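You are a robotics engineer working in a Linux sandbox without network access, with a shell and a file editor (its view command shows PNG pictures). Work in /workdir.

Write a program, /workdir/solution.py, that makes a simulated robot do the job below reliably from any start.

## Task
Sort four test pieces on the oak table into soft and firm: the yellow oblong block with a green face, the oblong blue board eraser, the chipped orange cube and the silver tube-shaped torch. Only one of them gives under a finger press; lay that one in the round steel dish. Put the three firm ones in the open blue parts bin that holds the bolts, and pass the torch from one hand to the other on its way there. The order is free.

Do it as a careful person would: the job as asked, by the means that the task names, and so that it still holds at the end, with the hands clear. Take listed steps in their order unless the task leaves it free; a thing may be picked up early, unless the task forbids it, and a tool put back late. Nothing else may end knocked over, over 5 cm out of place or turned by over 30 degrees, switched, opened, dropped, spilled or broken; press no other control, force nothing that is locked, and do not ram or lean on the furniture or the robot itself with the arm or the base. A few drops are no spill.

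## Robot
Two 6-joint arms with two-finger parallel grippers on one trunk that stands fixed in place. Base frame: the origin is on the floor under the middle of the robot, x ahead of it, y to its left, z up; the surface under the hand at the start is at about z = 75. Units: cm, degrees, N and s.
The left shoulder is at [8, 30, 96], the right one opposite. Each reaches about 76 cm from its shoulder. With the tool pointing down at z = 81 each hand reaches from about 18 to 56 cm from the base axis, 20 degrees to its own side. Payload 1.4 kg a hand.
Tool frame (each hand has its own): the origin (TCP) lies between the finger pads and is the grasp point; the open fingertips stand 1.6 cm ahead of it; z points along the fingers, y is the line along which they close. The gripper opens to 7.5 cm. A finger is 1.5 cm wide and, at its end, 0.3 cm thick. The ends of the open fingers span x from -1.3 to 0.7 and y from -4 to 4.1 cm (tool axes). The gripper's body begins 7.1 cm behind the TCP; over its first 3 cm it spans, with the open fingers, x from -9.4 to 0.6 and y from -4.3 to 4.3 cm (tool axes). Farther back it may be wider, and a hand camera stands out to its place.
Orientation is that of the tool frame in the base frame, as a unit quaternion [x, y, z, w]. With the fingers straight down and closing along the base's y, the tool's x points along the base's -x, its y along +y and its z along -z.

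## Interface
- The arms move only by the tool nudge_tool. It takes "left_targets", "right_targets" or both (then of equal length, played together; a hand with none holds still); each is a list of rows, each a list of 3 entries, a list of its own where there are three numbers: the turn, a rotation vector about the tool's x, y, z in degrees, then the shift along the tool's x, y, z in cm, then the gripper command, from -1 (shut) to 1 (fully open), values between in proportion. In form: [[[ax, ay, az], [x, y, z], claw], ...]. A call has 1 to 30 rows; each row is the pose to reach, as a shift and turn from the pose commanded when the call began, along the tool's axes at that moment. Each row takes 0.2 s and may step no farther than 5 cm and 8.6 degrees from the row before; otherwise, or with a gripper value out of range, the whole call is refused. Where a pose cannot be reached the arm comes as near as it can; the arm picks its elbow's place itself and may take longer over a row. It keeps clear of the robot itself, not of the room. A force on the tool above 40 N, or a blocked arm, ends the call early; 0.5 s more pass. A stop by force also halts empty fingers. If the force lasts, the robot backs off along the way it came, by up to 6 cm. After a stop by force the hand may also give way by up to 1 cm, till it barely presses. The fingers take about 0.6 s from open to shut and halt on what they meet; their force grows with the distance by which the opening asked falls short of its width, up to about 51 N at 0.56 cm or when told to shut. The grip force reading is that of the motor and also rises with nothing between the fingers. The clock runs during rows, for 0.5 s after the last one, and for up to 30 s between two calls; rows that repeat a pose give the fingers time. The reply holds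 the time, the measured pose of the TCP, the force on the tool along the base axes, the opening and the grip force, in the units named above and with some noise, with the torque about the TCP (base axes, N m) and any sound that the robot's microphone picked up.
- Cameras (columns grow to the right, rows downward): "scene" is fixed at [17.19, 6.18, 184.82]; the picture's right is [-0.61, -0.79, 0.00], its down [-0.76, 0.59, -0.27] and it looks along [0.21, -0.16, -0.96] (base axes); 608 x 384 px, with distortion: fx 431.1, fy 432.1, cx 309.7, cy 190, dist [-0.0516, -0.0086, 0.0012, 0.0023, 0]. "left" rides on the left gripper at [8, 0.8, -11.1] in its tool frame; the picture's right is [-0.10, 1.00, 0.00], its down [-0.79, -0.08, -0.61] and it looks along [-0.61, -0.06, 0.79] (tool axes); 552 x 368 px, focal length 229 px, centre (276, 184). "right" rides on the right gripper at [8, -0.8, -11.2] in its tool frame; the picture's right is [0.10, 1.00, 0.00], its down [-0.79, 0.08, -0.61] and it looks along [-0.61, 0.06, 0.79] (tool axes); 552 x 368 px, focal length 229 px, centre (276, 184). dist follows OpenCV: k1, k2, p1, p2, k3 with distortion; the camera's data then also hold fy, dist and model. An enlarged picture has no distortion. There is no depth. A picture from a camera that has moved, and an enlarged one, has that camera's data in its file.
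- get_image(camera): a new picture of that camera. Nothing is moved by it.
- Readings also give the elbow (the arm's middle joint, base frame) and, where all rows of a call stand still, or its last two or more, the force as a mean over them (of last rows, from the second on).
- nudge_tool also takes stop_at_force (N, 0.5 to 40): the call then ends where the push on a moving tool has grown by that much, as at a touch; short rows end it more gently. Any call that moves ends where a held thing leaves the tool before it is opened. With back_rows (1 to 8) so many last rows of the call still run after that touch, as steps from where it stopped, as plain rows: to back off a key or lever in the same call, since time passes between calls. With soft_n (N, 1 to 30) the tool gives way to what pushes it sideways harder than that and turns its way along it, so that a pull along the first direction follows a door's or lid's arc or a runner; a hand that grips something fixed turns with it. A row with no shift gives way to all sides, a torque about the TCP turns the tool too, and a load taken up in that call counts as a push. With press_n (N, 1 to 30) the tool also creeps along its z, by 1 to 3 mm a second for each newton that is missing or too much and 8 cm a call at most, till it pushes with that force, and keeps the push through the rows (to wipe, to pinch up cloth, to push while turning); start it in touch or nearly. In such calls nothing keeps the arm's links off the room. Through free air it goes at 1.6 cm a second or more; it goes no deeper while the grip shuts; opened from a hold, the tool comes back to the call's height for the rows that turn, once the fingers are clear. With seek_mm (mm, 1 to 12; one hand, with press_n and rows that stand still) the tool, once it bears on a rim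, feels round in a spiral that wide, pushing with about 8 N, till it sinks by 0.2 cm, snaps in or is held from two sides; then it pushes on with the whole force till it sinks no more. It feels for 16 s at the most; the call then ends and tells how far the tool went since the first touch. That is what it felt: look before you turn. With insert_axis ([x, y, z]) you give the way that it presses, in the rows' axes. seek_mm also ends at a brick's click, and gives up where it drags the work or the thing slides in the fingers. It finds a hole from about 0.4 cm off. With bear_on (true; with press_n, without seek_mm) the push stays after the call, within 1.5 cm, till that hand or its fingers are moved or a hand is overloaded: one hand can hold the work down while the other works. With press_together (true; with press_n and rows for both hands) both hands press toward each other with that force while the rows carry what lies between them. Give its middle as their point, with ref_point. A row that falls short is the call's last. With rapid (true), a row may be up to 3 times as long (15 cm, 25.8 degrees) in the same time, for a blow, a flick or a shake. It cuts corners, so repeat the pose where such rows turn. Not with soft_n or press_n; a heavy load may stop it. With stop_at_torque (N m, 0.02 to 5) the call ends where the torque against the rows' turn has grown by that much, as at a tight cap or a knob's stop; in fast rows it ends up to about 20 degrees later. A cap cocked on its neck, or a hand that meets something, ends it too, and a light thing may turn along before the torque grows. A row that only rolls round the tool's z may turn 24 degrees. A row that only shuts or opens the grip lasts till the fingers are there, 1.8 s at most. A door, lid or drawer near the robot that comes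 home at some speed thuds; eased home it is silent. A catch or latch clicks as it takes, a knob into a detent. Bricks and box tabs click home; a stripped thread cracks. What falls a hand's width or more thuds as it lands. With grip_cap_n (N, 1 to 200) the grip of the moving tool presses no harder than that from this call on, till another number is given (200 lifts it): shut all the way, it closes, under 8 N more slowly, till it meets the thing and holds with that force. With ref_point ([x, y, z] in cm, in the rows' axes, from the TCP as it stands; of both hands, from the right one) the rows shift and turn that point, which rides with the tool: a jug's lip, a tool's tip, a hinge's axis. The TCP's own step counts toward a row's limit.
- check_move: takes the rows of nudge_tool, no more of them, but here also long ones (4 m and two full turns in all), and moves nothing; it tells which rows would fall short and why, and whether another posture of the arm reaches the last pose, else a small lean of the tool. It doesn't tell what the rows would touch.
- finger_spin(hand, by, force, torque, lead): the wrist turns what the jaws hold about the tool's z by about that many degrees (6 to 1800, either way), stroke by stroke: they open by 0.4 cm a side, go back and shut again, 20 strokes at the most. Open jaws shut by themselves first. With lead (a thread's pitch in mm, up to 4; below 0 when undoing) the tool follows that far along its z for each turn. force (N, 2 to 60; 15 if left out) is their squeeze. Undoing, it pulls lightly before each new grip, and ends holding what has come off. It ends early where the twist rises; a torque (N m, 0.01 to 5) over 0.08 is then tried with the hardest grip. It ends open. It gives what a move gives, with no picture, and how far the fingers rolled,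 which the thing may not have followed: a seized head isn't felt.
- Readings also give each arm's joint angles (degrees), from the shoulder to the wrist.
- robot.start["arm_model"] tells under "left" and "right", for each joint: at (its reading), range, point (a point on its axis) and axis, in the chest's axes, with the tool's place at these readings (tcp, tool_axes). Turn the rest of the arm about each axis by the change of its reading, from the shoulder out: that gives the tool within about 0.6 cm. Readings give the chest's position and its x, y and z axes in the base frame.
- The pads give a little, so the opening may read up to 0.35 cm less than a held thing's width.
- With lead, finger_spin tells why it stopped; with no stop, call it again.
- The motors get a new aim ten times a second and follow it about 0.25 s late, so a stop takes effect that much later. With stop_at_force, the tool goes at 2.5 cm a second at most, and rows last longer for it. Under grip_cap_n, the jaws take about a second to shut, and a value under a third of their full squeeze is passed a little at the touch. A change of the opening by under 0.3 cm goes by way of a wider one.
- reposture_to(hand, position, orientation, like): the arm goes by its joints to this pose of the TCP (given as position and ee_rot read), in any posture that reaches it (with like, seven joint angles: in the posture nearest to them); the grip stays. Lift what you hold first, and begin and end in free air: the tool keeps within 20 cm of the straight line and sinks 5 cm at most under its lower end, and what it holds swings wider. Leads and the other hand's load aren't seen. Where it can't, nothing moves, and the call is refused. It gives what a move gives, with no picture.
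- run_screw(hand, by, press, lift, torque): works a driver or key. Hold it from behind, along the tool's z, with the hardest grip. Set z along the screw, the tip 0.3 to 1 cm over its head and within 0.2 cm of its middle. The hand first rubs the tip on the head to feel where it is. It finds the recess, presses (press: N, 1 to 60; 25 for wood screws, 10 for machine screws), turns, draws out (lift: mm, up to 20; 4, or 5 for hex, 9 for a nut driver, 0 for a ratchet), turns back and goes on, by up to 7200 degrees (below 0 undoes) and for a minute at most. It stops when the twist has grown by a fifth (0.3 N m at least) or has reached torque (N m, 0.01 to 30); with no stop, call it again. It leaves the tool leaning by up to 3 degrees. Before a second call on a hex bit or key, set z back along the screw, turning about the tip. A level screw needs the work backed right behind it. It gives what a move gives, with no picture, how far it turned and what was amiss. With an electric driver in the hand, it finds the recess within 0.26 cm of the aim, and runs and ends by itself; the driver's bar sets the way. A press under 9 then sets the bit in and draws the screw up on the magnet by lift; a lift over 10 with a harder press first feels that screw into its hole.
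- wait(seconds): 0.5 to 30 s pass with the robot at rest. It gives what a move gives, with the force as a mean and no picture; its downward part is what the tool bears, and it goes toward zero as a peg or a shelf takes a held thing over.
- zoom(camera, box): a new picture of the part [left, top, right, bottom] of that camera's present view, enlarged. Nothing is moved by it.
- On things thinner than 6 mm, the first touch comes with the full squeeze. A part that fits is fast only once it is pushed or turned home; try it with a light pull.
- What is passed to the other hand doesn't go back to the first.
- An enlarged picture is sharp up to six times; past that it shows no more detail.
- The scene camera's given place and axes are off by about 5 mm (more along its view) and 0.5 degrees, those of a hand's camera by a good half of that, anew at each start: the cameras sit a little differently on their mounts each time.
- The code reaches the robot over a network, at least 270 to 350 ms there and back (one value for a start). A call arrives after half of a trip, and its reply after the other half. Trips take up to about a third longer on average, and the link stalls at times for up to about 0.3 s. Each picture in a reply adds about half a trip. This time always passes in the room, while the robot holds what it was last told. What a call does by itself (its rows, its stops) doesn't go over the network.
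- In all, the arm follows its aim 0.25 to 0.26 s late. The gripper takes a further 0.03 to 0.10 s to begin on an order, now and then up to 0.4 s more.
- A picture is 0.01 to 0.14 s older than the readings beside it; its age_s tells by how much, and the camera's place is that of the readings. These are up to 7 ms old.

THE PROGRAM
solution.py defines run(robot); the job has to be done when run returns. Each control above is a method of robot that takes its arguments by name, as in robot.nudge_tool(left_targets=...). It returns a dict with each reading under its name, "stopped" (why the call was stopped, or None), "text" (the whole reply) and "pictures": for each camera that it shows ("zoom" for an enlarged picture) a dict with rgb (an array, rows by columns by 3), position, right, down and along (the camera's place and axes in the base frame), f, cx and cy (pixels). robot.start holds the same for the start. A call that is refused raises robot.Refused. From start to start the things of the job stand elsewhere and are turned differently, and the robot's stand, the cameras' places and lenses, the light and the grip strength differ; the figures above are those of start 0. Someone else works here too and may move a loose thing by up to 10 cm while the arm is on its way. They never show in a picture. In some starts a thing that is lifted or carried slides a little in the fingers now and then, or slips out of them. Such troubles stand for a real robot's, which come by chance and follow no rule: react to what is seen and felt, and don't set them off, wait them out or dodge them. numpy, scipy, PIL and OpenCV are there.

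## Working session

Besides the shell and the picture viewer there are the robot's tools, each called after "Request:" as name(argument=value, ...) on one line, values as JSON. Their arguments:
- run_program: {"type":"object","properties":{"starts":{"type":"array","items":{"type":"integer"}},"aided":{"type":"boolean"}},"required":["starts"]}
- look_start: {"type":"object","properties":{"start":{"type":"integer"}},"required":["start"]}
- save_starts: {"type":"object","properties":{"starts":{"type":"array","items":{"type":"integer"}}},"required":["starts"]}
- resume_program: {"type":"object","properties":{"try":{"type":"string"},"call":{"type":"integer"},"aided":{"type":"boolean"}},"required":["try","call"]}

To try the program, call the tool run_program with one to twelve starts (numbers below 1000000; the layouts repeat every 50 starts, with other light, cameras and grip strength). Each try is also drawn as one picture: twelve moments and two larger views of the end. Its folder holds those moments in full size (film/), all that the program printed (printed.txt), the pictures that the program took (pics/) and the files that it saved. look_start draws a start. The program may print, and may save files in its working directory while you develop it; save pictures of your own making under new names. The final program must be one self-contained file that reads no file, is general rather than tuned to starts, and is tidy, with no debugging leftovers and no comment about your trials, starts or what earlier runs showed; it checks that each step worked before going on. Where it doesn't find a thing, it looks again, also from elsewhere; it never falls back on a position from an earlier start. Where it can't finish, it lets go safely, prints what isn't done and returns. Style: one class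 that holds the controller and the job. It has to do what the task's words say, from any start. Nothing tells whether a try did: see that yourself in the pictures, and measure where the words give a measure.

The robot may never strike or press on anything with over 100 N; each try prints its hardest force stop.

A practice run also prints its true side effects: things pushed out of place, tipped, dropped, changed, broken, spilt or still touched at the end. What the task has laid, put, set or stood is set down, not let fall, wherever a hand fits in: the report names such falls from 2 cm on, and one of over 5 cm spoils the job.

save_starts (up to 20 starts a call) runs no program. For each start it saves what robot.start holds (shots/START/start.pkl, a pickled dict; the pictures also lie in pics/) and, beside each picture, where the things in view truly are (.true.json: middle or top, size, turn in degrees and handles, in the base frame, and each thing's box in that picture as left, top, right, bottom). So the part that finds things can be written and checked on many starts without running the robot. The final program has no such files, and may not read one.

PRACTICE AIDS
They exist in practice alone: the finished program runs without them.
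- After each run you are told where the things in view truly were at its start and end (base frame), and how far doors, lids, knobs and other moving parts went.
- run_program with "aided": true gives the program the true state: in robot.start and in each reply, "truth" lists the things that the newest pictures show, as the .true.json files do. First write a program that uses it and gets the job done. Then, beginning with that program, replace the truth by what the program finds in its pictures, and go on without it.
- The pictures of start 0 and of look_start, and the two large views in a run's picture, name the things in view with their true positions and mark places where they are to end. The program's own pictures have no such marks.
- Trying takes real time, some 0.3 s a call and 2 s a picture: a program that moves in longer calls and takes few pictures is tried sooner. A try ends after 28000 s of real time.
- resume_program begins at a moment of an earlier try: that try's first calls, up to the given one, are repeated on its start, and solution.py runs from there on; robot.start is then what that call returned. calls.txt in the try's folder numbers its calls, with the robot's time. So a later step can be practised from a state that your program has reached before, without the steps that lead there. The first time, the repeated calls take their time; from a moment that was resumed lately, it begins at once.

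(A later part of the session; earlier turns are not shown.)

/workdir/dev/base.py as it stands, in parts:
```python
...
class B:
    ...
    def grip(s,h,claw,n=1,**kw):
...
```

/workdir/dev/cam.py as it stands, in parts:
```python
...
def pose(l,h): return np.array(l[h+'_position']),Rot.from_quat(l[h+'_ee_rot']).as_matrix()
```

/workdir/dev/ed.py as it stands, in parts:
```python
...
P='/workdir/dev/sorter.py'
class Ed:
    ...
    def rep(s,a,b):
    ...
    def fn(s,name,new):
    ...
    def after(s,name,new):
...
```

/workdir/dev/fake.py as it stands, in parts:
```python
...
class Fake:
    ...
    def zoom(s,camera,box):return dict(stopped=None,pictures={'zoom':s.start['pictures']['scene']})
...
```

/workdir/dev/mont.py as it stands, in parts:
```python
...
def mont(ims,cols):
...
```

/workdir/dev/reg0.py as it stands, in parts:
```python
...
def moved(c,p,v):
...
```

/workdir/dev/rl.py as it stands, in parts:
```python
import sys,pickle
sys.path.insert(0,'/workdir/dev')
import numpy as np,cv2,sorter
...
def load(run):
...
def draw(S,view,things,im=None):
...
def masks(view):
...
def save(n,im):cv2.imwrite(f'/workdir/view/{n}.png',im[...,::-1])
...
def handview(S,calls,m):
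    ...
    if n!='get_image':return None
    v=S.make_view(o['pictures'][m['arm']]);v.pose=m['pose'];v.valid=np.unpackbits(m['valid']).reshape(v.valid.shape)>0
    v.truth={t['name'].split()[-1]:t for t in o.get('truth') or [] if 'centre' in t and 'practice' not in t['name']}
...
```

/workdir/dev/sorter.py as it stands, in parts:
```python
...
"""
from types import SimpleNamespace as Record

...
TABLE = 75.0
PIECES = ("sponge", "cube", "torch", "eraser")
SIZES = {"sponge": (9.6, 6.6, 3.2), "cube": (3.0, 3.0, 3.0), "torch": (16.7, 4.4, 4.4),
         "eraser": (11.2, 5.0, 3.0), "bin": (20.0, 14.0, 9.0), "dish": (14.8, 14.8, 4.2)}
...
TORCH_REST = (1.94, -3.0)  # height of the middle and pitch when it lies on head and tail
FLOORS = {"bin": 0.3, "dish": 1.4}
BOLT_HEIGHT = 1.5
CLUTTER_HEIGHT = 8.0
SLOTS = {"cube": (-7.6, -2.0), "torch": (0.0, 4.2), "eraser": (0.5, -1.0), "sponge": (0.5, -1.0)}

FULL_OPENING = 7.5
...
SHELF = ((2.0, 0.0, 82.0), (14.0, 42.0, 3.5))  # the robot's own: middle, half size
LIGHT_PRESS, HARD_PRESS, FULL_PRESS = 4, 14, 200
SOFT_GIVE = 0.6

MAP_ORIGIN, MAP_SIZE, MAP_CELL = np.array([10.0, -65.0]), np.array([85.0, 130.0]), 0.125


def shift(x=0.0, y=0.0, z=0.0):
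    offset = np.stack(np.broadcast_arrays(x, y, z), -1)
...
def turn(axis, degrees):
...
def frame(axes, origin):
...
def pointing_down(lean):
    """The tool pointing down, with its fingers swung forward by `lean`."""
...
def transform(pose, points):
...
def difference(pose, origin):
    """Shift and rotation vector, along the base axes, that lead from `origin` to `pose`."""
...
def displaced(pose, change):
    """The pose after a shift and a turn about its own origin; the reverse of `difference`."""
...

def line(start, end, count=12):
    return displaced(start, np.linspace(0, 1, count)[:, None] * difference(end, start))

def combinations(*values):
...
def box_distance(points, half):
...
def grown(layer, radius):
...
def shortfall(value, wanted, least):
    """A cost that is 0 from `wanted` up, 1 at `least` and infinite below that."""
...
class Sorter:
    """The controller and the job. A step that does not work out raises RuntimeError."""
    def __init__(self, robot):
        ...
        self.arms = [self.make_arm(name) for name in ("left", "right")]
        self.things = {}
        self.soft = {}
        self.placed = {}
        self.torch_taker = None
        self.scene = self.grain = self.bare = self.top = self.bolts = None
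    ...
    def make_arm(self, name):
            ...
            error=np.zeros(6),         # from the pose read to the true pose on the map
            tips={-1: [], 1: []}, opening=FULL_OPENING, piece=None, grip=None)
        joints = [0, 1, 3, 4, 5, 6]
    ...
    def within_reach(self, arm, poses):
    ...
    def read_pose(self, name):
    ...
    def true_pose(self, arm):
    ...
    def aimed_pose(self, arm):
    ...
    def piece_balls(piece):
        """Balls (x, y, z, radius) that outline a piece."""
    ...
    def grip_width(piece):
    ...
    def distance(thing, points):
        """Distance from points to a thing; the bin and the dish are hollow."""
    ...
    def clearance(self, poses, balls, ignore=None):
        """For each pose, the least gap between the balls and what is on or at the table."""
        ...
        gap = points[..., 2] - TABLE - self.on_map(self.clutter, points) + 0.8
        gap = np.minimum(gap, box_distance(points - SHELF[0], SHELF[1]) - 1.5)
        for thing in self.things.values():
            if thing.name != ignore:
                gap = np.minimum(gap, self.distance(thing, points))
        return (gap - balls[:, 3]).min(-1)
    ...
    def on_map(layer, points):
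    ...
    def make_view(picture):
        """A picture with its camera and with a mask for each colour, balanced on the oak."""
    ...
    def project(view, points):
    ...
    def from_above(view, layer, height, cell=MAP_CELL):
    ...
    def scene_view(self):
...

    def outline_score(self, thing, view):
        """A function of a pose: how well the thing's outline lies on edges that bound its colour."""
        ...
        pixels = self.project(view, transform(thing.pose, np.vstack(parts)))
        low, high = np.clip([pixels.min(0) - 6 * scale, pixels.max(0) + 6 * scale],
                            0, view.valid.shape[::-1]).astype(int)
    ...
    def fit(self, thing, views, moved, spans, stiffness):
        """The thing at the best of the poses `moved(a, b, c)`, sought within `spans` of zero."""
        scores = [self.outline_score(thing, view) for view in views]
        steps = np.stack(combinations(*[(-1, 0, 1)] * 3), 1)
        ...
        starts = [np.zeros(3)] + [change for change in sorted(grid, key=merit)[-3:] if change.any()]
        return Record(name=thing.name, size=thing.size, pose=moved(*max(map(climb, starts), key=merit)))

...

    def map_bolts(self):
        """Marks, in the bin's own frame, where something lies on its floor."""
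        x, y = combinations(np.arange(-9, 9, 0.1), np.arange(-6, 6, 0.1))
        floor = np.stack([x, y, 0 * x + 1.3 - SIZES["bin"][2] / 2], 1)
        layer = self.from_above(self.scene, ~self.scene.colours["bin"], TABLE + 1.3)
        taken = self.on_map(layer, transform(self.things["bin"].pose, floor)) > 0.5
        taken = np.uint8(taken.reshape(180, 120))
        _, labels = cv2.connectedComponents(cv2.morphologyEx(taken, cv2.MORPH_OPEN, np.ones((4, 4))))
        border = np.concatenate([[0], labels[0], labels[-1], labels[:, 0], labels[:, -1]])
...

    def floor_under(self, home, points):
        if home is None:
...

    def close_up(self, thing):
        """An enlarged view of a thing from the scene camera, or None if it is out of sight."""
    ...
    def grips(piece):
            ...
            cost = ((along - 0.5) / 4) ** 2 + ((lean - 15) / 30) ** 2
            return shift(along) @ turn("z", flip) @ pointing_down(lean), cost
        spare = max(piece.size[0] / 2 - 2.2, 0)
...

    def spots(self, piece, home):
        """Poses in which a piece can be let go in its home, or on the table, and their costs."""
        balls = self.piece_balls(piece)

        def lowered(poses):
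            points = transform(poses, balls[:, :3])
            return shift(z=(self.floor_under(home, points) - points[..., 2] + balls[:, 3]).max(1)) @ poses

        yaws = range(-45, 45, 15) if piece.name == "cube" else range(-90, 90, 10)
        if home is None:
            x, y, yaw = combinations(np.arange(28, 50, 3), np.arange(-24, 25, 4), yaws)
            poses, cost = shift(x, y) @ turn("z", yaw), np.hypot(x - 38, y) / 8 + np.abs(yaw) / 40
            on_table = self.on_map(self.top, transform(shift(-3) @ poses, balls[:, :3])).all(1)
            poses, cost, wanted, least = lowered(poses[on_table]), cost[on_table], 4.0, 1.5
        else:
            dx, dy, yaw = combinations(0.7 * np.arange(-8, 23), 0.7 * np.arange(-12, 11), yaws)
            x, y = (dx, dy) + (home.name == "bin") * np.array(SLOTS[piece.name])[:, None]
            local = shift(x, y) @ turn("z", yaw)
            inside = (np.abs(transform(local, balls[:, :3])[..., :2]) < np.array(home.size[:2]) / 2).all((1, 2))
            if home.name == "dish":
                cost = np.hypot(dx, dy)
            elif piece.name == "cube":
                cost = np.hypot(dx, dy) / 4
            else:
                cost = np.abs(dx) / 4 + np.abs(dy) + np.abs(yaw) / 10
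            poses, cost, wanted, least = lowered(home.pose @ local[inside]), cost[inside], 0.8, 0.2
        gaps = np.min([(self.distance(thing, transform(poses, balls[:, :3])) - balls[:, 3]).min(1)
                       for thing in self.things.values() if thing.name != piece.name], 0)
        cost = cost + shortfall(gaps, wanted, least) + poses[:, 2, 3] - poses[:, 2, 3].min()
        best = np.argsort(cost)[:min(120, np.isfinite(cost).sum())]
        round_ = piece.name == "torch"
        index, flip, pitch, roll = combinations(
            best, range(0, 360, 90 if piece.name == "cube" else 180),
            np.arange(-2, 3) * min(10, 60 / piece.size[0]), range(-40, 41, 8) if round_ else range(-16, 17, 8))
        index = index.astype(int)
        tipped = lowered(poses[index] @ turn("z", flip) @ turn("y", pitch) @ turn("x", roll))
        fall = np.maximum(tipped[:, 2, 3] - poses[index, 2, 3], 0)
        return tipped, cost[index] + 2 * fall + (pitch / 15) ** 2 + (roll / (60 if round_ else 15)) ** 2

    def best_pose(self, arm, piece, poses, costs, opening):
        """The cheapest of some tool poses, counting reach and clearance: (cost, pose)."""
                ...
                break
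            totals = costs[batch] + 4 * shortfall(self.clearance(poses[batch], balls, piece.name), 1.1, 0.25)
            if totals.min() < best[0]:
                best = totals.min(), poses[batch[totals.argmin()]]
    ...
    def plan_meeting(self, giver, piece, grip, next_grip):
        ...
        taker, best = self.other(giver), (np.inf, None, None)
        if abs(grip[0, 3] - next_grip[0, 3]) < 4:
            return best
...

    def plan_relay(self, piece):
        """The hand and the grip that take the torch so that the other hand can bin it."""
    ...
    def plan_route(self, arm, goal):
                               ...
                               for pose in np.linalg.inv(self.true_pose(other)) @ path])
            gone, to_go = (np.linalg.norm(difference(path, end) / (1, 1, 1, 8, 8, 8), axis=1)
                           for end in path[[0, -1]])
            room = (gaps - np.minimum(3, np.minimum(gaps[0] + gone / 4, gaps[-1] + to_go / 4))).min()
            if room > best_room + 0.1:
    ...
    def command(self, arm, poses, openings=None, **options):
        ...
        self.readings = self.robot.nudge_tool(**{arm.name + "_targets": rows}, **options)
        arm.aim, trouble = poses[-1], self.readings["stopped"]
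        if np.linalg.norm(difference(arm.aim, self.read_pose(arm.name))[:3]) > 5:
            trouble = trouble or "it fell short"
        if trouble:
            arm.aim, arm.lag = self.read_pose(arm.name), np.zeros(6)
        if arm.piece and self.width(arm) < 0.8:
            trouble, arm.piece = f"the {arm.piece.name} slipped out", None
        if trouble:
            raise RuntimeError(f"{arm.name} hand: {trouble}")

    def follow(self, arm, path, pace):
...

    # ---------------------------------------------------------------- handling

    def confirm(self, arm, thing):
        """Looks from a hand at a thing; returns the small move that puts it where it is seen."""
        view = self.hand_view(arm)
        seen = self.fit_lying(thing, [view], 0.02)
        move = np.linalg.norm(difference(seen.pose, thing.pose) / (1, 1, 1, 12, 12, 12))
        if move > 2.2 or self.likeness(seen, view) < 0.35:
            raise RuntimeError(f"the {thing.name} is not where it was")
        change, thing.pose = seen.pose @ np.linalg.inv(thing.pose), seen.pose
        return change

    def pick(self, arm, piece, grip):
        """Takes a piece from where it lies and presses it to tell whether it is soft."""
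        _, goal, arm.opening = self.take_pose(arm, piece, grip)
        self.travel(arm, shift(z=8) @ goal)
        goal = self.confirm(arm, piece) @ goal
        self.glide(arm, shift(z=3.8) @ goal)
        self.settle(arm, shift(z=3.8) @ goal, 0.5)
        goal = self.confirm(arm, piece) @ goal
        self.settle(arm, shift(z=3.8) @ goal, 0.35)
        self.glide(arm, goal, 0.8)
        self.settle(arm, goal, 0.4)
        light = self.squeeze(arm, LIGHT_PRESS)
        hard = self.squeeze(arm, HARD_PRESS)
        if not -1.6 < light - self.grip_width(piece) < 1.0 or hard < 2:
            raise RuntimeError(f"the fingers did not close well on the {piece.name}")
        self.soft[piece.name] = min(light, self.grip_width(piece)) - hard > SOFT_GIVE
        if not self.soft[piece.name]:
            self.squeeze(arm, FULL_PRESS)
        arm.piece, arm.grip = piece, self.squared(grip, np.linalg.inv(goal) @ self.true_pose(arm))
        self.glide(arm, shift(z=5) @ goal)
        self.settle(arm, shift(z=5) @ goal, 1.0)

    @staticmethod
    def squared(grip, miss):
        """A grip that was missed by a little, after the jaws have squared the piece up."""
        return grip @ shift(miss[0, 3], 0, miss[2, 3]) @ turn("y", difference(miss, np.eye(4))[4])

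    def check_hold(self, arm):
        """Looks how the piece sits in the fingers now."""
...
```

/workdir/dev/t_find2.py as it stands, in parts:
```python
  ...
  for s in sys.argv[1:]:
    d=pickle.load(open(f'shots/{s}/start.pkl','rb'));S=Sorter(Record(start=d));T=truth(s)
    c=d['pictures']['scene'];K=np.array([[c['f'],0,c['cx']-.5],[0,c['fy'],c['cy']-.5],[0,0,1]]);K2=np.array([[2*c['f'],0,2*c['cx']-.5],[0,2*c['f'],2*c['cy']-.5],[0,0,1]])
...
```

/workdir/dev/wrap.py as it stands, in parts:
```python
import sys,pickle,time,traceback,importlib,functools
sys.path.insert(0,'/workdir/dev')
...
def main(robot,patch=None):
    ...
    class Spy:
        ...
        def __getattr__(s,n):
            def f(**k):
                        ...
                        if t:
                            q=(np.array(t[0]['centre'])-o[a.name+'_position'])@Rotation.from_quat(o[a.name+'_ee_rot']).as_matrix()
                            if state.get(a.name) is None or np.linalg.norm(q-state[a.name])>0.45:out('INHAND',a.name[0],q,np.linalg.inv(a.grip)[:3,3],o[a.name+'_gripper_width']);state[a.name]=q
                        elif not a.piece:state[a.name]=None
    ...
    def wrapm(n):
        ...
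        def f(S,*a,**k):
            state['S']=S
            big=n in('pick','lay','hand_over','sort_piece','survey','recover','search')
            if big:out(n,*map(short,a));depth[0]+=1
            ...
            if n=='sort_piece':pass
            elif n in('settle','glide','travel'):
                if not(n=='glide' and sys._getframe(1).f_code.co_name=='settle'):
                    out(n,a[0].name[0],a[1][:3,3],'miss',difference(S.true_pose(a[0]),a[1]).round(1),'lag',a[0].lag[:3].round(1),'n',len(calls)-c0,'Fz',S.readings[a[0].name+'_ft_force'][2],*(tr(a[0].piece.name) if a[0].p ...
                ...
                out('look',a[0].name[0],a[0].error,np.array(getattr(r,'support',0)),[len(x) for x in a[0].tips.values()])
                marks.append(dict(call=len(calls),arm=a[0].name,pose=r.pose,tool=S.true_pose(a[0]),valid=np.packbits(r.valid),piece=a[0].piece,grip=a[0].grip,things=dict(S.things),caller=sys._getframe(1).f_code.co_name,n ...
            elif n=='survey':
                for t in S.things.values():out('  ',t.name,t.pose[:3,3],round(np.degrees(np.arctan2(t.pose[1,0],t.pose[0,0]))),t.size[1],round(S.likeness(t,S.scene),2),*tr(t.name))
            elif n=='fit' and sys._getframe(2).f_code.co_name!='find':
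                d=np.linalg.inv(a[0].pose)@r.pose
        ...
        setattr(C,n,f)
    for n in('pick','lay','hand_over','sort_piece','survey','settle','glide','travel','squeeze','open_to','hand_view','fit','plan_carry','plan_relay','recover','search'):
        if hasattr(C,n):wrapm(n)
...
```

```bash
cd /workdir; cat > /tmp/x.py <<'E'
import sys;sys.path.insert(0,'/workdir/dev')
from rl import *
ims=[]
for s in(9,54):
    d=pickle.load(open(f'shots/{s}/start.pkl','rb'));S=Sorter(Record(start=d))
    c=d['pictures']['scene'];K=np.array([[c['f'],0,c['cx']-.5],[0,c['fy'],c['cy']-.5],[0,0,1]]);K2=np.array([[2*c['f'],0,2*c['cx']-.5],[0,2*c['f'],2*c['cy']-.5],[0,0,1]])
    m=cv2.initUndistortRectifyMap(K,c['dist'],None,K2,(1216,768),cv2.CV_32F)
    v=S.make_view(dict(c,f=2*c['f'],cx=2*c['cx'],cy=2*c['cy'],rgb=cv2.remap(c['rgb'],*m,cv2.INTER_CUBIC)))
    L=[];g=S.fit_lying
    def f(t,vs,*a):
        r=g(t,vs,*a);L.append(r);print(t.pose[:3,3],t.pose[:2,0],r.pose[:3,3],S.likeness(r,v),S.shares(r,v,'oak'));return r
    S.fit_lying=f;S.find('bin',v)
    ims+=[draw(S,v,L)[::2,::2],masks(v)[::2,::2]]
save('a',mont(ims,2))
E
python3 /tmp/x.py
```

```text
[50.   1.5 79.5] [0. 1.] [53.25 -0.63 79.5 ] 0.37408871140916056 [np.float64(0.21347326085590398), np.float64(0.37830933581049697)]
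[50.5   2.25 79.5 ] [0.17 0.98] [53.25 -0.63 79.5 ] 0.37408871140916056 [np.float64(0.21347326085590398), np.float64(0.37830933581049697)]
[54.25 -3.25 79.5 ] [0.17 0.98] [53.56 -5.25 79.5 ] 0.5273681547673466 [np.float64(0.17569034125165803), np.float64(0.34856046065259116)]
[54.25 -3.5  79.5 ] [0. 1.] [53.56 -5.28 79.5 ] 0.5260940684130547 [np.float64(0.17755544840887175), np.float64(0.3412667946257198)]
```

View /workdir/view/a.png

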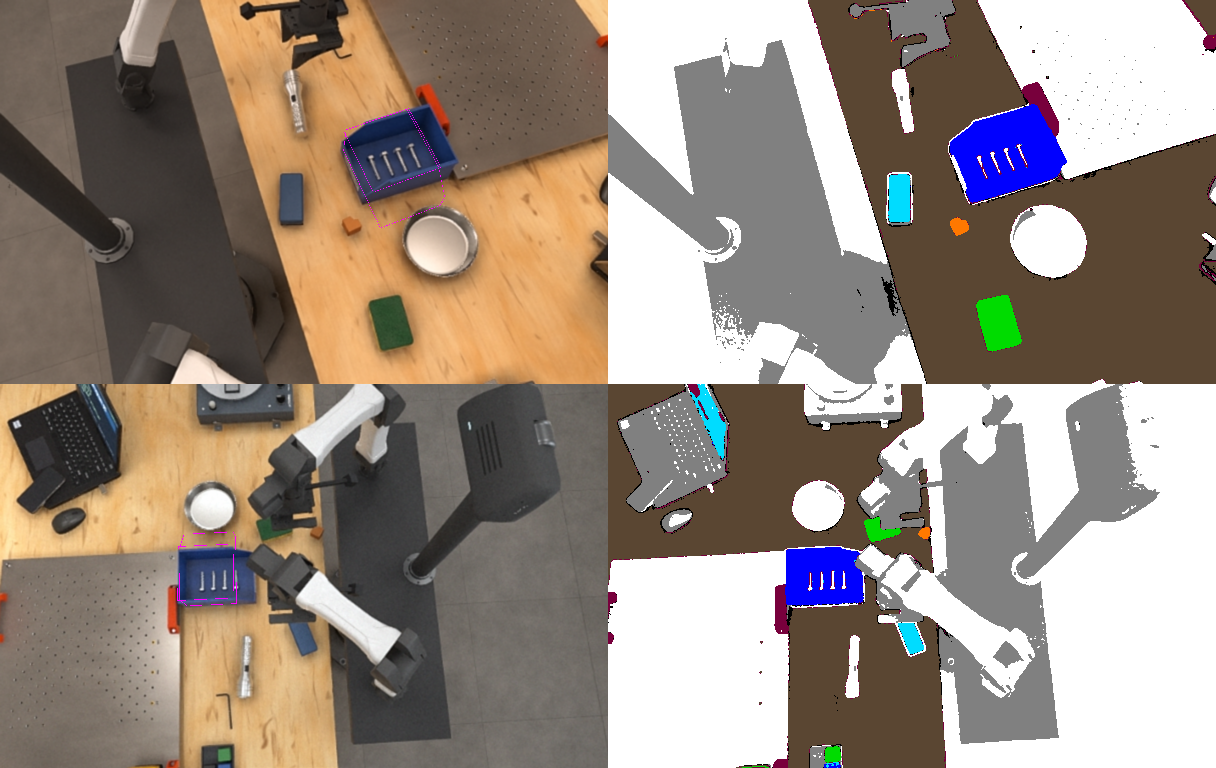

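```bash
cd /workdir; cp dev/sorter.py dev/sorter_v2.py; python3 - <<'E'
import sys;sys.path.insert(0,'/workdir/dev')
from ed import *
e=Ed()
e.rep('''from types import''','''from collections import Counter
from types import''')
e.rep('''SLOTS = {"cube": (-7.6, -2.0), "torch": (0.0, 4.2), "eraser": (0.5, -1.0), "sponge": (0.5, -1.0)}''','''SLOTS = {"cube": (-7.2, -1.5), "torch": (0.0, 4.2), "eraser": (1.0, -1.0), "sponge": (1.0, -1.0)}''')
e.rep('''SOFT_GIVE = 0.6
''','''SOFT_GIVE = 0.4
TORCH_SAG = 2.0
ATTEMPTS = 30
''')
e.rep('''        self.things = {}
        self.soft = {}
        self.placed = {}
''','''        self.things = {}           # by name: size, pose and the container it lies in
        self.soft = {}             # by name: whether it gave under the fingers
        self.setbacks = Counter()  # by name: how often laying it down has failed
        self.leeway = 0.0          # clearance waived when nothing can be done otherwise
''')
e.rep('''            tips={-1: [], 1: []}, opening=FULL_OPENING, piece=None, grip=None)''','''            tips={-1: [], 1: []}, opening=FULL_OPENING, halted=False, piece=None, grip=None)''')
e.rep('''        gap = np.minimum(gap, box_distance(points - SHELF[0], SHELF[1]) - 1.5)
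''','''        gap = np.minimum(gap, box_distance(points - SHELF[0], SHELF[1]) - 1.5)
        for arm in self.arms:
            gap = np.minimum(gap, np.linalg.norm(points[..., :2] - arm.base[:2], axis=-1) - 7.5)
''')
e.rep('''        return Record(name=thing.name, size=thing.size, pose=moved(*max(map(climb, starts), key=merit)))''','''        return at_pose(thing, moved(*max(map(climb, starts), key=merit)))''')
e.rep('''def line(''','''def separation(pose, other):
    """How far two poses are apart, with ten degrees counting as a centimetre."""
    return np.linalg.norm(difference(pose, other) / (1, 1, 1, 10, 10, 10), axis=-1)


def at_pose(thing, pose):
    return Record(**dict(vars(thing), pose=pose))


def line(''')
e.rep('''            gone, to_go = (np.linalg.norm(difference(path, end) / (1, 1, 1, 8, 8, 8), axis=1)
                           for end in path[[0, -1]])
''','''            gone, to_go = separation(path, path[0]), separation(path, path[-1])
''')
e.fn('find','''
    def guesses(self, thing, view, home):
        """Rough poses at which a thing's shape matches its colour, seen from above."""
        name, cell, parts = thing.name, 0.25, self.parts(thing)
        floor = TABLE + (FLOORS[home.name] if home else 0)
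        layer, oak = (self.from_above(view, view.colours[colour], floor + 0.7 * thing.size[2], cell)
                      for colour in (name, "oak"))
        if home:
            layer *= self.paint(layer.shape, [((transform(home.pose, part)[:, :2] - MAP_ORIGIN) / cell)[:, ::-1]
                                              for part in self.parts(home)])
        period = {"dish": 10, "cube": 90, "torch": 360}.get(name, 180)
        reach, matches = int((np.hypot(*thing.size[:2]) / 2 + 1.5) / cell), []
        for yaw in range(-period // 2, period // 2, 10):
            outlines = [transform(turn("z", yaw), part)[:, 1::-1] / cell + reach for part in parts]
            inside = self.paint((2 * reach + 1,) * 2, outlines)
            around = grown(inside, 5) - inside
            match = cv2.filter2D(layer, -1, inside / inside.sum() - around / around.sum())
            if not home and name != "bin":
                match *= cv2.filter2D(0.5 + 0.5 * oak, -1, around / around.sum())
            _, score, _, place = cv2.minMaxLoc(match)
            matches.append((score, yaw, *(MAP_ORIGIN + cell * np.array(place[::-1]))))
        height, pitch = TORCH_REST if name == "torch" else (thing.size[2] / 2, 0)
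        peaks = [max(group.tolist()) for group in np.array_split(matches, 4) if len(group)]
        return [shift(x, y, floor + height) @ turn("z", yaw) @ turn("y", pitch)
                for score, yaw, x, y in peaks if score > max(0.2, 0.7 * max(peaks)[0])]

    def find(self, name, view, home=None):
        """The best match for a thing that lies on the table or in a container, or None."""
        length, width, height = SIZES[name]
        best, best_score = None, 0.3 if home else 0.72
        for size in [SIZES[name]] + [(length, height, width)] * (name in ("sponge", "eraser")):
            shape = Record(name=name, size=size, home=home and home.name)
            for pose in self.guesses(shape, view, home):
                thing = self.fit_lying(at_pose(shape, pose), [view])
                score = self.likeness(thing, view) - 0.1 * (size != SIZES[name])
                score += 0 if home else 0.3 * self.shares(thing, view, "oak")[1]
                if score > best_score:
                    best, best_score = thing, score
        return best
''')
e.fn('floor_under','''
    def relief(self, home):
        """A function that gives the height of the floor, bolt or piece under points in a container."""
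        if home is None:
            return lambda points: TABLE
        heights = TABLE + FLOORS[home.name] + BOLT_HEIGHT * self.bolts * (home.name == "bin")
        grid = transform(home.pose, np.insert(FLOOR_GRID, 2, 0, -1))
        for thing in self.things.values():
            if thing.home == home.name:
                for level in np.arange(TABLE + 1, TABLE + 9, 0.3):
                    grid[..., 2] = level
                    heights = np.maximum(heights, level * (self.distance(thing, grid) < 0.25))

        def height_under(points):
            local = transform(np.linalg.inv(home.pose), points)[..., :2] - FLOOR_GRID[0, 0]
            cells = np.clip(local / FLOOR_CELL, 0, np.array(heights.shape) - 1).astype(int)
            return heights[cells[..., 0], cells[..., 1]]

        return height_under
''')
e.rep('''np.array([85.0, 130.0]), 0.125
''','''np.array([85.0, 130.0]), 0.125
FLOOR_CELL = 0.1
FLOOR_GRID = np.moveaxis(np.mgrid[-9:9:FLOOR_CELL, -6:6:FLOOR_CELL], 0, -1)
''')
e.rep('''        x, y = combinations(np.arange(-9, 9, 0.1), np.arange(-6, 6, 0.1))
        floor = np.stack([x, y, 0 * x + 1.3 - SIZES["bin"][2] / 2], 1)
        layer = self.from_above(self.scene, ~self.scene.colours["bin"], TABLE + 1.3)
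        taken = self.on_map(layer, transform(self.things["bin"].pose, floor)) > 0.5
        taken = np.uint8(taken.reshape(180, 120))
''','''        floor = transform(self.things["bin"].pose, np.insert(FLOOR_GRID, 2, 0, -1))
        layer = self.from_above(view, ~view.colours["bin"], TABLE + BOLT_HEIGHT)
        taken = np.uint8(self.on_map(layer, floor) > 0.5)
''')
e.rep('def map_bolts(self):','def map_bolts(self, view):')
e.fn('close_up','''
    def close_ups(self, thing):
        """An enlarged view of a thing from the scene camera, or none if it is out of sight."""
        height, width = np.array(self.scene.valid.shape) / 2
        middle = self.project(self.scene, thing.pose[:3, 3]) / 2
        if not (0 < middle[0] < width and 0 < middle[1] < height):
            return []
        half = self.pixels_per_cm(self.scene, thing) * (thing.size[0] / 4 + 4) * np.array([width / height, 1])
        middle = np.clip(middle, half, (width, height) - half)
        box = np.concatenate([middle - half, middle + half]).astype(int).tolist()
        return [self.blank_arms(self.make_view(self.robot.zoom(camera="scene", box=box)["pictures"]["zoom"]))]
''')
e.fn('survey','''
    def relocate(self, thing, pose):
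        """Gives a thing a new pose, together with what lies in it; returns the move."""
        move = pose @ np.linalg.inv(thing.pose)
        for other in self.things.values():
            if other is thing or other.home == thing.name:
                other.pose = move @ other.pose
        return move

    def look_for(self, name, view):
        """Brings a thing up to date from a view; it is forgotten if its place is seen to be bare."""
        known = self.things.get(name)
        if any(thing.home == name for thing in self.things.values()):
            span = 11 if self.shares(known, view, "oak")[0] > 0.2 else 1
            self.relocate(known, self.fit_lying(known, [view], (span, span, 0), 0.5).pose)
            return
        homes = [self.things[home] for home in ("bin", "dish") if name in self.soft and home in self.things]
        for home in [None] + homes[:1 if name == "torch" else 2]:
            thing = self.find(name, view, home)
            if thing and (home or not any(self.lies_in(thing, other) for other in homes)):
                self.things[name] = thing
                break
        else:
            if known and self.shares(known, view, "oak")[0] > 0.4:
                del self.things[name]
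        if name == "bin" and name in self.things and self.bolts is None:
            self.map_bolts(view)

    @staticmethod
    def lies_in(thing, home):
        x, y = (np.linalg.inv(home.pose) @ thing.pose)[:2, 3] / home.size[:2]
        return (np.hypot(x, y) if home.name == "dish" else max(abs(x), abs(y))) < 0.5

    def survey(self):
        """Finds everything anew, with the arms out of the way; the hands look for what is missing."""
        for arm in self.arms:
            self.park(arm)
        first, self.scene = self.scene is None, self.scene_view()
        for name in reversed(SIZES):
            self.look_for(name, self.scene)
        self.map_table()
        if first:
            readings, self.readings = self.readings, self.robot.start
            for arm in self.arms:
                self.hand_view(arm, self.robot.start)
            self.readings = readings
        for arm in self.arms:
            self.search(arm)

    def search(self, arm):
        """Carries a hand's camera over its side of the table until nothing is missing."""
        for swing, reach in ((20, 36), (-15, 32), (-55, 38), (-35, 54), (0, 54)):
            missing = [name for name in reversed(SIZES) if name not in self.things]
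            if not missing:
                break
            self.travel(arm, shift(*arm.base) @ turn("z", swing * arm.side) @ shift(reach, 0, 3) @ pointing_down(45))
            view = self.hand_view(arm)
            for name in missing:
                self.look_for(name, view)
            self.map_table()
        self.park(arm)
''')
e.rep('''low, high = np.clip([pixels.min(0) - 6 * scale, pixels.max(0) + 6 * scale],''','''low, high = np.clip([pixels.min(0) - reach * scale, pixels.max(0) + reach * scale],''')
e.rep('def outline_score(self, thing, view):','def outline_score(self, thing, view, reach):')
e.rep('self.outline_score(thing, view) for','self.outline_score(thing, view, spans[0] + 3) for')
e.rep('''return shift(along) @ turn("z", flip) @ pointing_down(lean), cost''','''return shift(along, 0, 0.2) @ turn("z", flip) @ pointing_down(lean), cost''')
e.fn('spots','''
    def spots(self, piece, home):
        """Poses in which a piece can be let go in its home, or on the table, and their costs."""
        balls, height_under = self.piece_balls(piece), self.relief(home)

        def lowered(poses):
            points = transform(poses, balls[:, :3])
            return shift(z=(height_under(points) - points[..., 2] + balls[:, 3]).max(1)) @ poses

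        yaws = range(-45, 45, 15) if piece.name == "cube" else range(-90, 90, 10)
        if home is None:
            x, y, yaw = combinations(np.arange(28, 50, 3), np.arange(-28, 29, 4), yaws)
            poses, cost = shift(x, y) @ turn("z", yaw), np.hypot(x - 38, y) / 8 + np.abs(yaw) / 40
            inside = self.on_map(self.top, transform(shift(-3) @ poses, balls[:, :3])).all(1)
            wanted, least = 5.0, 1.5
        else:
            slot = (home.name == "bin") * 0.6 ** self.setbacks[piece.name] * np.array(SLOTS[piece.name])
            dx, dy, yaw = combinations(0.7 * np.arange(-6, 17), 0.5 * np.arange(-12, 11), yaws)
            local = shift(slot[0] + dx, slot[1] + dy) @ turn("z", yaw)
            extent = np.abs(transform(local, np.vstack(self.parts(piece))[::3])[..., :2]).max(1)
            poses, inside = home.pose @ local, (extent < np.array(home.size[:2]) / 2).all(1)
            if home.name == "dish":
                cost = np.hypot(dx, dy)
            elif piece.name == "cube":
                cost = np.hypot(dx, dy) / 4
            else:
                cost = np.abs(dx) / 3 + np.abs(dy) + np.abs(yaw) / 10
            wanted, least = 0.9, 0.2
        poses, cost = lowered(poses[inside]), cost[inside]
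        gaps = np.min([(self.distance(thing, transform(poses, balls[:, :3])) - balls[:, 3]).min(1)
                       for thing in self.things.values() if thing.name != piece.name and not thing.home], 0)
        cost = cost + 2 * shortfall(gaps, wanted, least) + poses[:, 2, 3] - poses[:, 2, 3].min()
        best = np.argsort(cost)[:min(120, np.isfinite(cost).sum())]
        round_ = piece.name == "torch"
        index, flip, pitch, roll = combinations(
            best, range(0, 360, 90 if piece.name == "cube" else 180),
            np.array([-5, -3, -2, -1, 0, 1, 2, 3, 5]) * min(9, 60 / piece.size[0]),
            range(-40, 41, 8) if round_ else range(-16, 17, 8))
        index = index.astype(int)
        tipped = lowered(poses[index] @ turn("z", flip) @ turn("y", pitch) @ turn("x", roll))
        fall = np.maximum(tipped[:, 2, 3] - poses[index, 2, 3], 0)
        return tipped, cost[index] + 2 * fall + (pitch / 15) ** 2 + (roll / (60 if round_ else 15)) ** 2
''')
e.rep('''            totals = costs[batch] + 4 * shortfall(self.clearance(poses[batch], balls, piece.name), 1.1, 0.25)
''','''            gaps = self.clearance(poses[batch], balls, piece.name)
            totals = costs[batch] + 4 * shortfall(gaps, 1.1, 0.2 - self.leeway)
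''')
e.after('plan_relay','''
    def plan_hand_over(self, giver):
        """The best meeting for the torch as it is held: (giver's pose, taker's pose in its frame)."""
        best, meeting = np.inf, None
        for cost, next_grip in self.taker_grips(self.other(giver), giver.piece):
            if cost + 3 < best:
                extra, *poses = self.plan_meeting(giver, giver.piece, giver.grip, next_grip)
                if cost + extra < best:
                    best, meeting = cost + extra, poses
        if meeting is None:
            raise RuntimeError("the hands cannot meet with this grip on the torch")
        return meeting
''')
e.rep('if abs(grip[0, 3] - next_grip[0, 3]) < 4:','if abs(grip[0, 3] - next_grip[0, 3]) < 3.6:')
e.rep('''        arm.aim, trouble = poses[-1], self.readings["stopped"]
        if np.linalg.norm(difference(arm.aim, self.read_pose(arm.name))[:3]) > 5:
            trouble = trouble or "it fell short"
        if trouble:
            arm.aim, arm.lag = self.read_pose(arm.name), np.zeros(6)
        if arm.piece and self.width(arm) < 0.8:
            trouble, arm.piece = f"the {arm.piece.name} slipped out", None
        if trouble:
            raise RuntimeError(f"{arm.name} hand: {trouble}")
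''','''        trouble = self.readings["stopped"] or next((key for key in self.readings if "out of reach" in key), None)
        arm.aim, arm.halted = self.read_pose(arm.name) if trouble else poses[-1], bool(trouble)
        self.check_loads()
        if trouble:
            raise RuntimeError(f"the {arm.name} hand was stopped: {trouble}")

    def check_loads(self):
        for arm in self.arms:
            if arm.piece and self.width(arm) < 1.0:
                name, arm.piece = arm.piece.name, None
                del self.things[name]
                raise RuntimeError(f"the {name} has slipped out of the {arm.name} hand")

    def regain_aim(self, arm):
        """Commands a known pose after a stop, which leaves the aim somewhere on the way."""
        pose = shift(z=1.5) @ self.read_pose(arm.name)
        arm.halted, arm.lag = False, np.zeros(6)
        self.readings = self.robot.reposture_to(
            hand=arm.name, position=pose[:3, 3].tolist(), like=list(self.readings[arm.name + "_joint angles"]),
            orientation=Rotation.from_matrix(pose[:3, :3]).as_quat().tolist())
        arm.aim = pose
''')
e.fn('settle','''
    def learn_lag(self, arm, gain):
        trail = difference(self.aimed_pose(arm), self.true_pose(arm))
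        arm.lag = np.clip(arm.lag + gain * trail, (-1.8, -1.8, -1.1, -5, -5, -5), (1.8, 1.8, 3.5, 5, 5, 5))

    def settle(self, arm, goal, tolerance):
        """Works off the sag and the friction that keep a hand from its goal; returns the miss."""
        goal = displaced(self.within_reach(arm, displaced(goal, -arm.error)), arm.error)
        for _ in range(4):
            miss = difference(goal, self.true_pose(arm))
            sideways = abs(miss[:3] @ goal[:3, 1])
            if max(np.linalg.norm(miss[:3]), 2 * sideways, np.linalg.norm(miss[3:]) / 5) < tolerance:
                break
            self.learn_lag(arm, 0.8)
            self.glide(arm, goal)
        return separation(goal, self.true_pose(arm))

    def lower(self, arm, goal):
        """Goes down toward a goal, and past it, until something bears the hand."""
        for height in (5.5, 3.2, 1.6, 0.6, -0.3, -1.1, -1.9, -2.7, -3.5, -4.3):
            before = self.read_pose(arm.name)[2, 3]
            self.glide(arm, shift(z=height) @ goal, 1.0 if height > 1 else 0.4)
            now = self.read_pose(arm.name)[2, 3]
            if height < 5 and now - arm.aim[2, 3] > 1.2 and before - now < 0.3:
                break
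            self.learn_lag(arm, 0.6 * np.array([1, 1, height > 1, 1, 1, 1]))

    def withdraw(self, arm):
        """Takes a hand away from the work: out along its fingers' plane, then up."""
        pose = self.true_pose(arm)
        if not arm.piece:
            arm.lag = np.zeros(6)
        if abs(pose[2, 1]) > 0.75 and not arm.piece:
            self.glide(arm, pose @ shift(z=-7))
        elif pose[2, 3] < TABLE + 10:
            out = shift(*3 * ((0, 0, 1) - pose[2, 1] * pose[:3, 1])) @ pose
            self.follow(arm, np.array([out, shift(z=TABLE + 14 - out[2, 3]) @ out]), 1.2)
''')
i=e.t.index('    # ---------------------------------------------------------------- handling')
e.t=e.t[:i]+'''    # ---------------------------------------------------------------- handling

    def confirm(self, arm, piece):
        """Looks from a hand at a lying piece; returns the small move to where it is seen."""
        view = self.hand_view(arm)
        seen = self.fit_lying(piece, [view], stiffness=1.5)
        if separation(seen.pose, piece.pose) > 2 or self.likeness(seen, view) < 0.35:
            raise RuntimeError(f"the {piece.name} is not where it was")
        return self.relocate(piece, seen.pose)

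    def pick(self, arm, piece, grip):
        """Takes a piece from where it lies and presses it to tell whether it is soft."""
        _, goal, arm.opening = self.take_pose(arm, piece, grip)
        self.travel(arm, shift(z=7) @ goal)
        goal = self.confirm(arm, piece) @ goal
        self.glide(arm, shift(z=3.8) @ goal)
        self.settle(arm, shift(z=3.8) @ goal, 0.5)
        goal = self.confirm(arm, piece) @ goal
        self.settle(arm, shift(z=3.8) @ goal, 0.35)
        self.glide(arm, goal, 0.8)
        if self.settle(arm, goal, 0.4) > 1.0:
            raise RuntimeError(f"the fingers did not get round the {piece.name}")
        light = self.squeeze(arm, LIGHT_PRESS)
        hard = self.squeeze(arm, HARD_PRESS, 5)
        if not -1.6 < light - self.grip_width(piece) < 1.6 or hard < 1.5:
            raise RuntimeError(f"the fingers did not close well on the {piece.name}")
        soft = self.soft[piece.name] = min(light, self.grip_width(piece)) - hard > SOFT_GIVE
        self.squeeze(arm, LIGHT_PRESS if soft else FULL_PRESS)
        arm.piece, arm.grip = piece, self.squared(grip, np.linalg.inv(goal) @ self.true_pose(arm))
        piece.home = None
        self.glide(arm, shift(z=4.5) @ goal)
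        self.settle(arm, shift(z=4.5) @ goal, 1.0)

    @staticmethod
    def squared(grip, miss):
        """A grip that was missed by a little, after the jaws have squared the piece up."""
        return grip @ shift(miss[0, 3], 0, miss[2, 3]) @ turn("y", difference(miss, np.eye(4))[4])

    def check_hold(self, arm):
        """Looks how the piece sits in the fingers: (how far it has slid, the views of it)."""
        piece, views = arm.piece, [self.hand_view(arm)]
        tool, held = self.true_pose(arm), np.linalg.inv(arm.grip)
        piece.pose = tool @ held
        views += self.close_ups(piece)
        piece.pose = self.fit(piece, views, lambda x, z, pitch: tool @ shift(x, 0, z) @ turn("y", 10 * pitch) @ held,
                              (3, 3, 7), 0.2 + 0.1 * piece.size[0]).pose
        arm.grip = np.linalg.inv(piece.pose) @ tool
        return separation(piece.pose, tool @ held), views

    def check_home(self, home, piece, views):
        """Looks past a held piece at its container; returns the move to where that is seen."""
        for view in views:
            view.valid &= grown(self.silhouette(piece, view), 0.4 * self.pixels_per_cm(view, piece)) == 0
        if max(self.shares(home, view, "oak")[0] for view in views) > 0.2:
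            return self.relocate(home, self.fit_lying(home, views, (11, 11, 0), 0.5).pose)
        return self.relocate(home, self.fit_lying(home, views[:1], (1, 1, 0), 4.0).pose)

    def hand_over(self, giver):
        """Passes the torch to the other hand, which it returns."""
        taker, piece = self.other(giver), giver.piece
        for _ in range(3):
            offer, hold = self.plan_hand_over(giver)
            self.travel(giver, offer)
            self.settle(giver, offer, 0.6)
            if self.check_hold(giver)[0] < 0.8:
                break
        taker.opening = FULL_OPENING
        self.travel(taker, piece.pose @ hold @ shift(z=-7))
        self.hand_view(taker)
        self.settle(taker, piece.pose @ hold @ shift(z=-7), 0.5)
        if self.check_hold(giver)[0] > 1.0:
            raise RuntimeError("the torch has slid while the other hand came near")
        goal = piece.pose @ hold
        self.glide(taker, goal)
        if self.settle(taker, goal, 0.3) > 1.0 or self.squeeze(taker, HARD_PRESS) < 2.5:
            raise RuntimeError("the other hand did not get round the torch")
        if not 2.6 < self.squeeze(taker, FULL_PRESS) < 4.7:
            raise RuntimeError("the other hand did not get hold of the torch")
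        upright = turn("x", np.degrees(np.arctan2(-hold[1, 2], -hold[2, 2]))) @ hold
        taker.piece, taker.grip = piece, self.squared(upright, np.linalg.inv(goal) @ self.true_pose(taker))
        self.torch_taker = taker
        self.open_to(giver, FULL_OPENING, 5)
        giver.lag = np.zeros(6)
        self.glide(giver, piece.pose @ giver.grip @ shift(z=-7))
        self.park(giver)
        taker.lag[2] = TORCH_SAG
        self.check_hold(taker)
        return taker

    def lay(self, arm, home):
        """Sets the held piece down in its home, or on the table, and lets go of it."""
        piece = arm.piece
        for _ in range(3):
            _, goal = self.lay_pose(arm, piece, arm.grip, self.spots(piece, home))
            if goal is None:
                raise RuntimeError(f"no room to lay the {piece.name} down with this grip")
            self.travel(arm, shift(z=9) @ goal)
            slide, views = self.check_hold(arm)
            seen = self.check_home(home, piece, views) @ goal if home else goal
            change, goal = separation(seen, goal), seen
            if slide < 0.7 and change < 1.5:
                break
        self.settle(arm, shift(z=9) @ goal, 0.6)
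        self.lower(arm, goal)
        if self.true_pose(arm)[2, 3] - goal[2, 3] > 1.5 + 0.5 * self.setbacks[piece.name]:
            self.setbacks[piece.name] += 1
            raise RuntimeError(f"the {piece.name} met something on its way down")
        self.open_to(arm, self.release_opening(piece), 5)
        del self.things[piece.name]
        self.withdraw(arm)

    # ---------------------------------------------------------------- the job

    def home_name(self, name):
        """Where a piece belongs; until it has been pressed, a sponge is taken to be soft."""
        return "dish" if self.soft.get(name, name == "sponge") else "bin"

    def unsorted(self):
        return [name for name in PIECES if name not in self.things
                or self.things[name].home != self.home_name(name) or name == "torch" and not self.torch_taker]

    def plan_for(self, piece, direct):
        """How to take a piece to its home, or else to a better place on the table."""
        if piece.name == "torch" and direct and not self.torch_taker:
            return self.plan_relay(piece)
        arms = [self.torch_taker] if piece.name == "torch" and self.torch_taker else self.arms
        return self.plan_carry(piece, self.things[self.home_name(piece.name)] if direct else None, arms)

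    def fetch(self):
        """Picks up the first piece that can be taken: (the hand, whether it can go home from there)."""
        names = [name for name in self.unsorted() if name in self.things and self.home_name(name) in self.things]
        for self.leeway, direct in ((0, True), (0.4, True), (0, False), (0.7, True), (0.7, False)):
            for name in names:
                for view in self.close_ups(self.things[name]):
                    self.things[name] = self.fit_lying(self.things[name], [view])
                plan = self.plan_for(self.things[name], direct)
                if np.isfinite(plan.cost):
                    self.pick(plan.arm, self.things[name], plan.grip)
                    return plan.arm, direct
        return None, False

    def deliver(self, arm, direct):
        """Takes the held piece home; a piece that hangs by the fingertips goes back on the table."""
        piece = arm.piece
        self.check_hold(arm)
        if not direct or self.distance(piece, self.true_pose(arm)[:3, 3]) > 0.4:
            return self.lay(arm, None)
        if piece.name == "torch" and arm is not self.torch_taker:
            arm = self.hand_over(arm)
        return self.lay(arm, self.things[self.home_name(piece.name)])

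    def recover(self):
        """Gets the hands clear after a step that did not work out."""
        self.readings = self.robot.wait(seconds=2)
        self.check_loads()
        for arm in sorted(self.arms, key=lambda arm: arm.piece is not None):
            if not arm.piece and arm.opening < 1:
                self.open_to(arm, np.clip(self.width(arm) + 1, 4.5, FULL_OPENING))
            if arm.halted:
                self.regain_aim(arm)
            self.withdraw(arm)
        for arm in self.arms:
            if not arm.piece:
                self.park(arm)

    def run(self):
        failures = 0
        for attempt in range(ATTEMPTS):
            try:
                if failures:
                    self.recover()
                arm, direct = next((arm for arm in self.arms if arm.piece), None), failures < 3
                if arm is None:
                    self.survey()
                    failures = 0
                    arm, direct = self.fetch() if attempt < ATTEMPTS - 6 else (None, False)
                if arm is None:
                    break
                self.deliver(arm, direct)
                failures = 0
            except (RuntimeError, self.robot.Refused) as trouble:
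                print(f"Trying again: {trouble}.")
                failures += 1
        left = self.unsorted()
        print("Not sorted: " + ", ".join(left) + "." if left else "All four pieces are sorted.")


def run(robot):
    Sorter(robot).run()
'''
e.fn('squeeze','''
    def squeeze(self, arm, force, rows=1):
        arm.opening = 0.0
        self.command(arm, np.array([arm.aim] * rows), grip_cap_n=force)
        return self.width(arm)
''')
e.rep('''arm.aim, arm.halted = self.read_pose(arm.name) if trouble else poses[-1], bool(trouble)
''','''arm.aim = self.read_pose(arm.name) if trouble else poses[-1]
        arm.halted |= bool(trouble)
''')
e.save()
p='dev/wrap.py';s=open(p).read()
s=s.replace("big=n in('pick','lay','hand_over','sort_piece','survey','recover','search')","big=n in('pick','lay','hand_over','survey','recover')")
s=s.replace("elif n in('settle','glide','travel'):","elif n in('settle','glide','travel','lower'):").replace("=='settle'):","in('settle',)):")
s=s.replace("round(S.likeness(t,S.scene),2),*tr(t.name))","round(S.likeness(t,S.scene),2),t.home or '',*tr(t.name))")
s=s.replace("elif n=='fit' and sys._getframe(2).f_code.co_name!='find':","elif n=='fit' and sys._getframe(2).f_code.co_name not in('find','look_for'):")
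s=s.replace("'plan_relay','recover','search'):","'plan_relay','recover','lower'):")
s=s.replace("piece=a[0].piece,grip=a[0].grip,things=dict(S.things)","piece=copy.deepcopy(a[0].piece),grip=a[0].grip,things=copy.deepcopy(S.things)").replace("import sys,","import sys,copy,")
s=s.replace("""q=(np.array(t[0]['centre'])-o[a.name+'_position'])@Rotation.from_quat(o[a.name+'_ee_rot']).as_matrix()""","""P=sorter.displaced(sorter.frame(Rotation.from_quat(o[a.name+'_ee_rot']).as_matrix(),o[a.name+'_position']),a.error)
                            q=(np.array(t[0]['centre'])+state.get('off',0)-P[:3,3])@P[:3,:3]""").replace(">0.45:out(",">0.7:out(")
s=s.replace("""            elif n=='survey':
""","""            elif n=='survey':
                if 'off' not in state and state['truth']:state['off']=np.mean([t.pose[:3,3]-tr(t.name)[0] for t in S.things.values() if tr(t.name)],0)*(1,1,0)
""")
open(p,'w').write(s)
E
cat dev/t_plan.py; python3 dev/t_find2.py 0 9 54 11 19; python3 dev/fake.py 53 2>&1 | tail -3
```

```text
import sys,os,time;sys.path.insert(0,'dev')
from sorter import *;from truth import *
np.set_printoptions(precision=1,suppress=True,linewidth=170)
NM={'sponge':'sponge','eraser':'board eraser','cube':'chipped orange cube','torch':'torch'}
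def layout(s):
    L={}
    for t in json.load(open(f'shots/{s}/pics/000_scene.true.json'))['things']:
        if t['name']=='parts dish':L['dish']=(*t['top'][:2],0)
        if t['name']=='blue parts bin' and 'top' in t:L['bin']=(*t['top'][:2],0)
    T=truth(s)
    for n in NM:
        t=T[NM[n]];y=t.get('yaw')
        if y is None:
            k=np.array(t['corners']);e=max([k[1]-k[0],k[2]-k[1]],key=lambda v:np.hypot(*v[:2]));y=np.degrees(np.arctan2(e[1],e[0]))
        L[n]=(*t['centre'][:2],y)
    return L
D=pickle.load(open('shots/0/start.pkl','rb'))
def world(L):
    S=Sorter(Record(start=D))
    S.things={n:Record(name=n,size=SIZES[n],pose=shift(x,y,75+SIZES[n][2]/2)@turn('z',a)) for n,(x,y,a) in L.items()}
    S.clutter=np.zeros((680,1040),np.float32);S.top=np.ones((680,1040),np.uint8);S.top[:int((L['bin'][0]-30-10)*8)]=0
    S.bolts=np.zeros((180,120),np.uint8)
    for x in(-4.6,-1.4,1.8,5):
        i=int((x+9)*10);S.bolts[i-7:i+7,30:90]=1;S.bolts[i-11:i+11,81:90]=1
    return S
def gd(g):return f"s{g[0,3]:.1f} lean{np.degrees(np.arcsin(g[0,2]*-np.sign(g[0,0]))):.0f}{'f' if g[0,0]>0 else ''}"
def pd(T,home):
    l=np.linalg.inv(home.pose)@T;return f"{np.r_[l[:2,3],T[2,3]]} {Rotation.from_matrix(l[:3,:3]).as_euler('ZYX',degrees=True).round(0)}"
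def test(L,tag,verbose=True):
    S=world(L);out=[]
    for n in PIECES:
        t0=time.time();p=S.things[n];home=S.things['dish' if n=='sponge' else 'bin']
        pl=S.plan_relay(p) if n=='torch' else S.plan_carry(p,home,S.arms)
        out.append(pl.cost)
        if not np.isfinite(pl.cost):print(tag,n,'NO PLAN',np.array(L[n]),L['bin'],np.array(L['dish']));continue
        arm,g=pl.arm,pl.grip;o=f'{tag} {n} {pl.cost:.1f} {arm.name} {gd(g)} take {S.take_pose(arm,p,g)[0]:.1f}'
        if n=='torch':
            tk=S.other(arm);ms=[(c+m[0],m,g2) for c,g2 in S.taker_grips(tk,p)[:14] for m in [S.plan_meeting(arm,p,g,g2)]];_,m,g2=min(ms,key=lambda m:m[0])
            if m[1] is None: print(o,'no meeting in top');continue
            o+=f" meet {m[0]:.1f} {m[1][:3,3]} z{m[1][:3,2]} -> {gd(g2)}";arm,g=tk,g2
        c,goal=S.lay_pose(arm,p,g,S.spots(p,home));T=goal@np.linalg.inv(g)
        if verbose:print(o,f'lay {c:.1f}',pd(T,home),f'gap {S.clearance(goal,S.hand_balls(S.release_opening(p)),n):.1f} t{time.time()-t0:.0f}')
        S.things[n]=Record(name=n,size=p.size,pose=T)
    return out
if __name__=='__main__':
    for s in sys.argv[1:]:test(layout(s),s)
0 |bi 0.88 0.0 1 |di 0.60 0.5 |sp 0.80 0.9 |er 0.75 0.3 0 |cu 0.66 0.3 -0 |to 0.68 0.2 0 4.0
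9 |bi 0.90 |di 0.70 |sp 0.93 0.0 |er 0.77 0.1 -1 |cu 0.79 0.1 -1 |to 0.75 0.3 1 4.4
54 |bi 0.87 0.0 -1 |di 0.76 0.1 |sp 0.57 0.3 |er 0.63 0.3 0 |cu 0.69 0.5 -2 |to 0.74 0.4 1 4.2
11 |bin NONE |dish NONE |sp 0.93 0.0 |er 0.72 0.3 -0 |cu 0.60 0.8 37 |to 0.71 0.5 0 3.7
19 |bi 0.90 |di 0.74 |sp 0.91 0.0 |er 0.72 0.1 0 |cu 0.72 0.1 -1 |to 0.65 0.2 -0 3.9
      ~~~~~~~^^^^^^^^^
AttributeError: 'Fake' object has no attribute 'wait'
```

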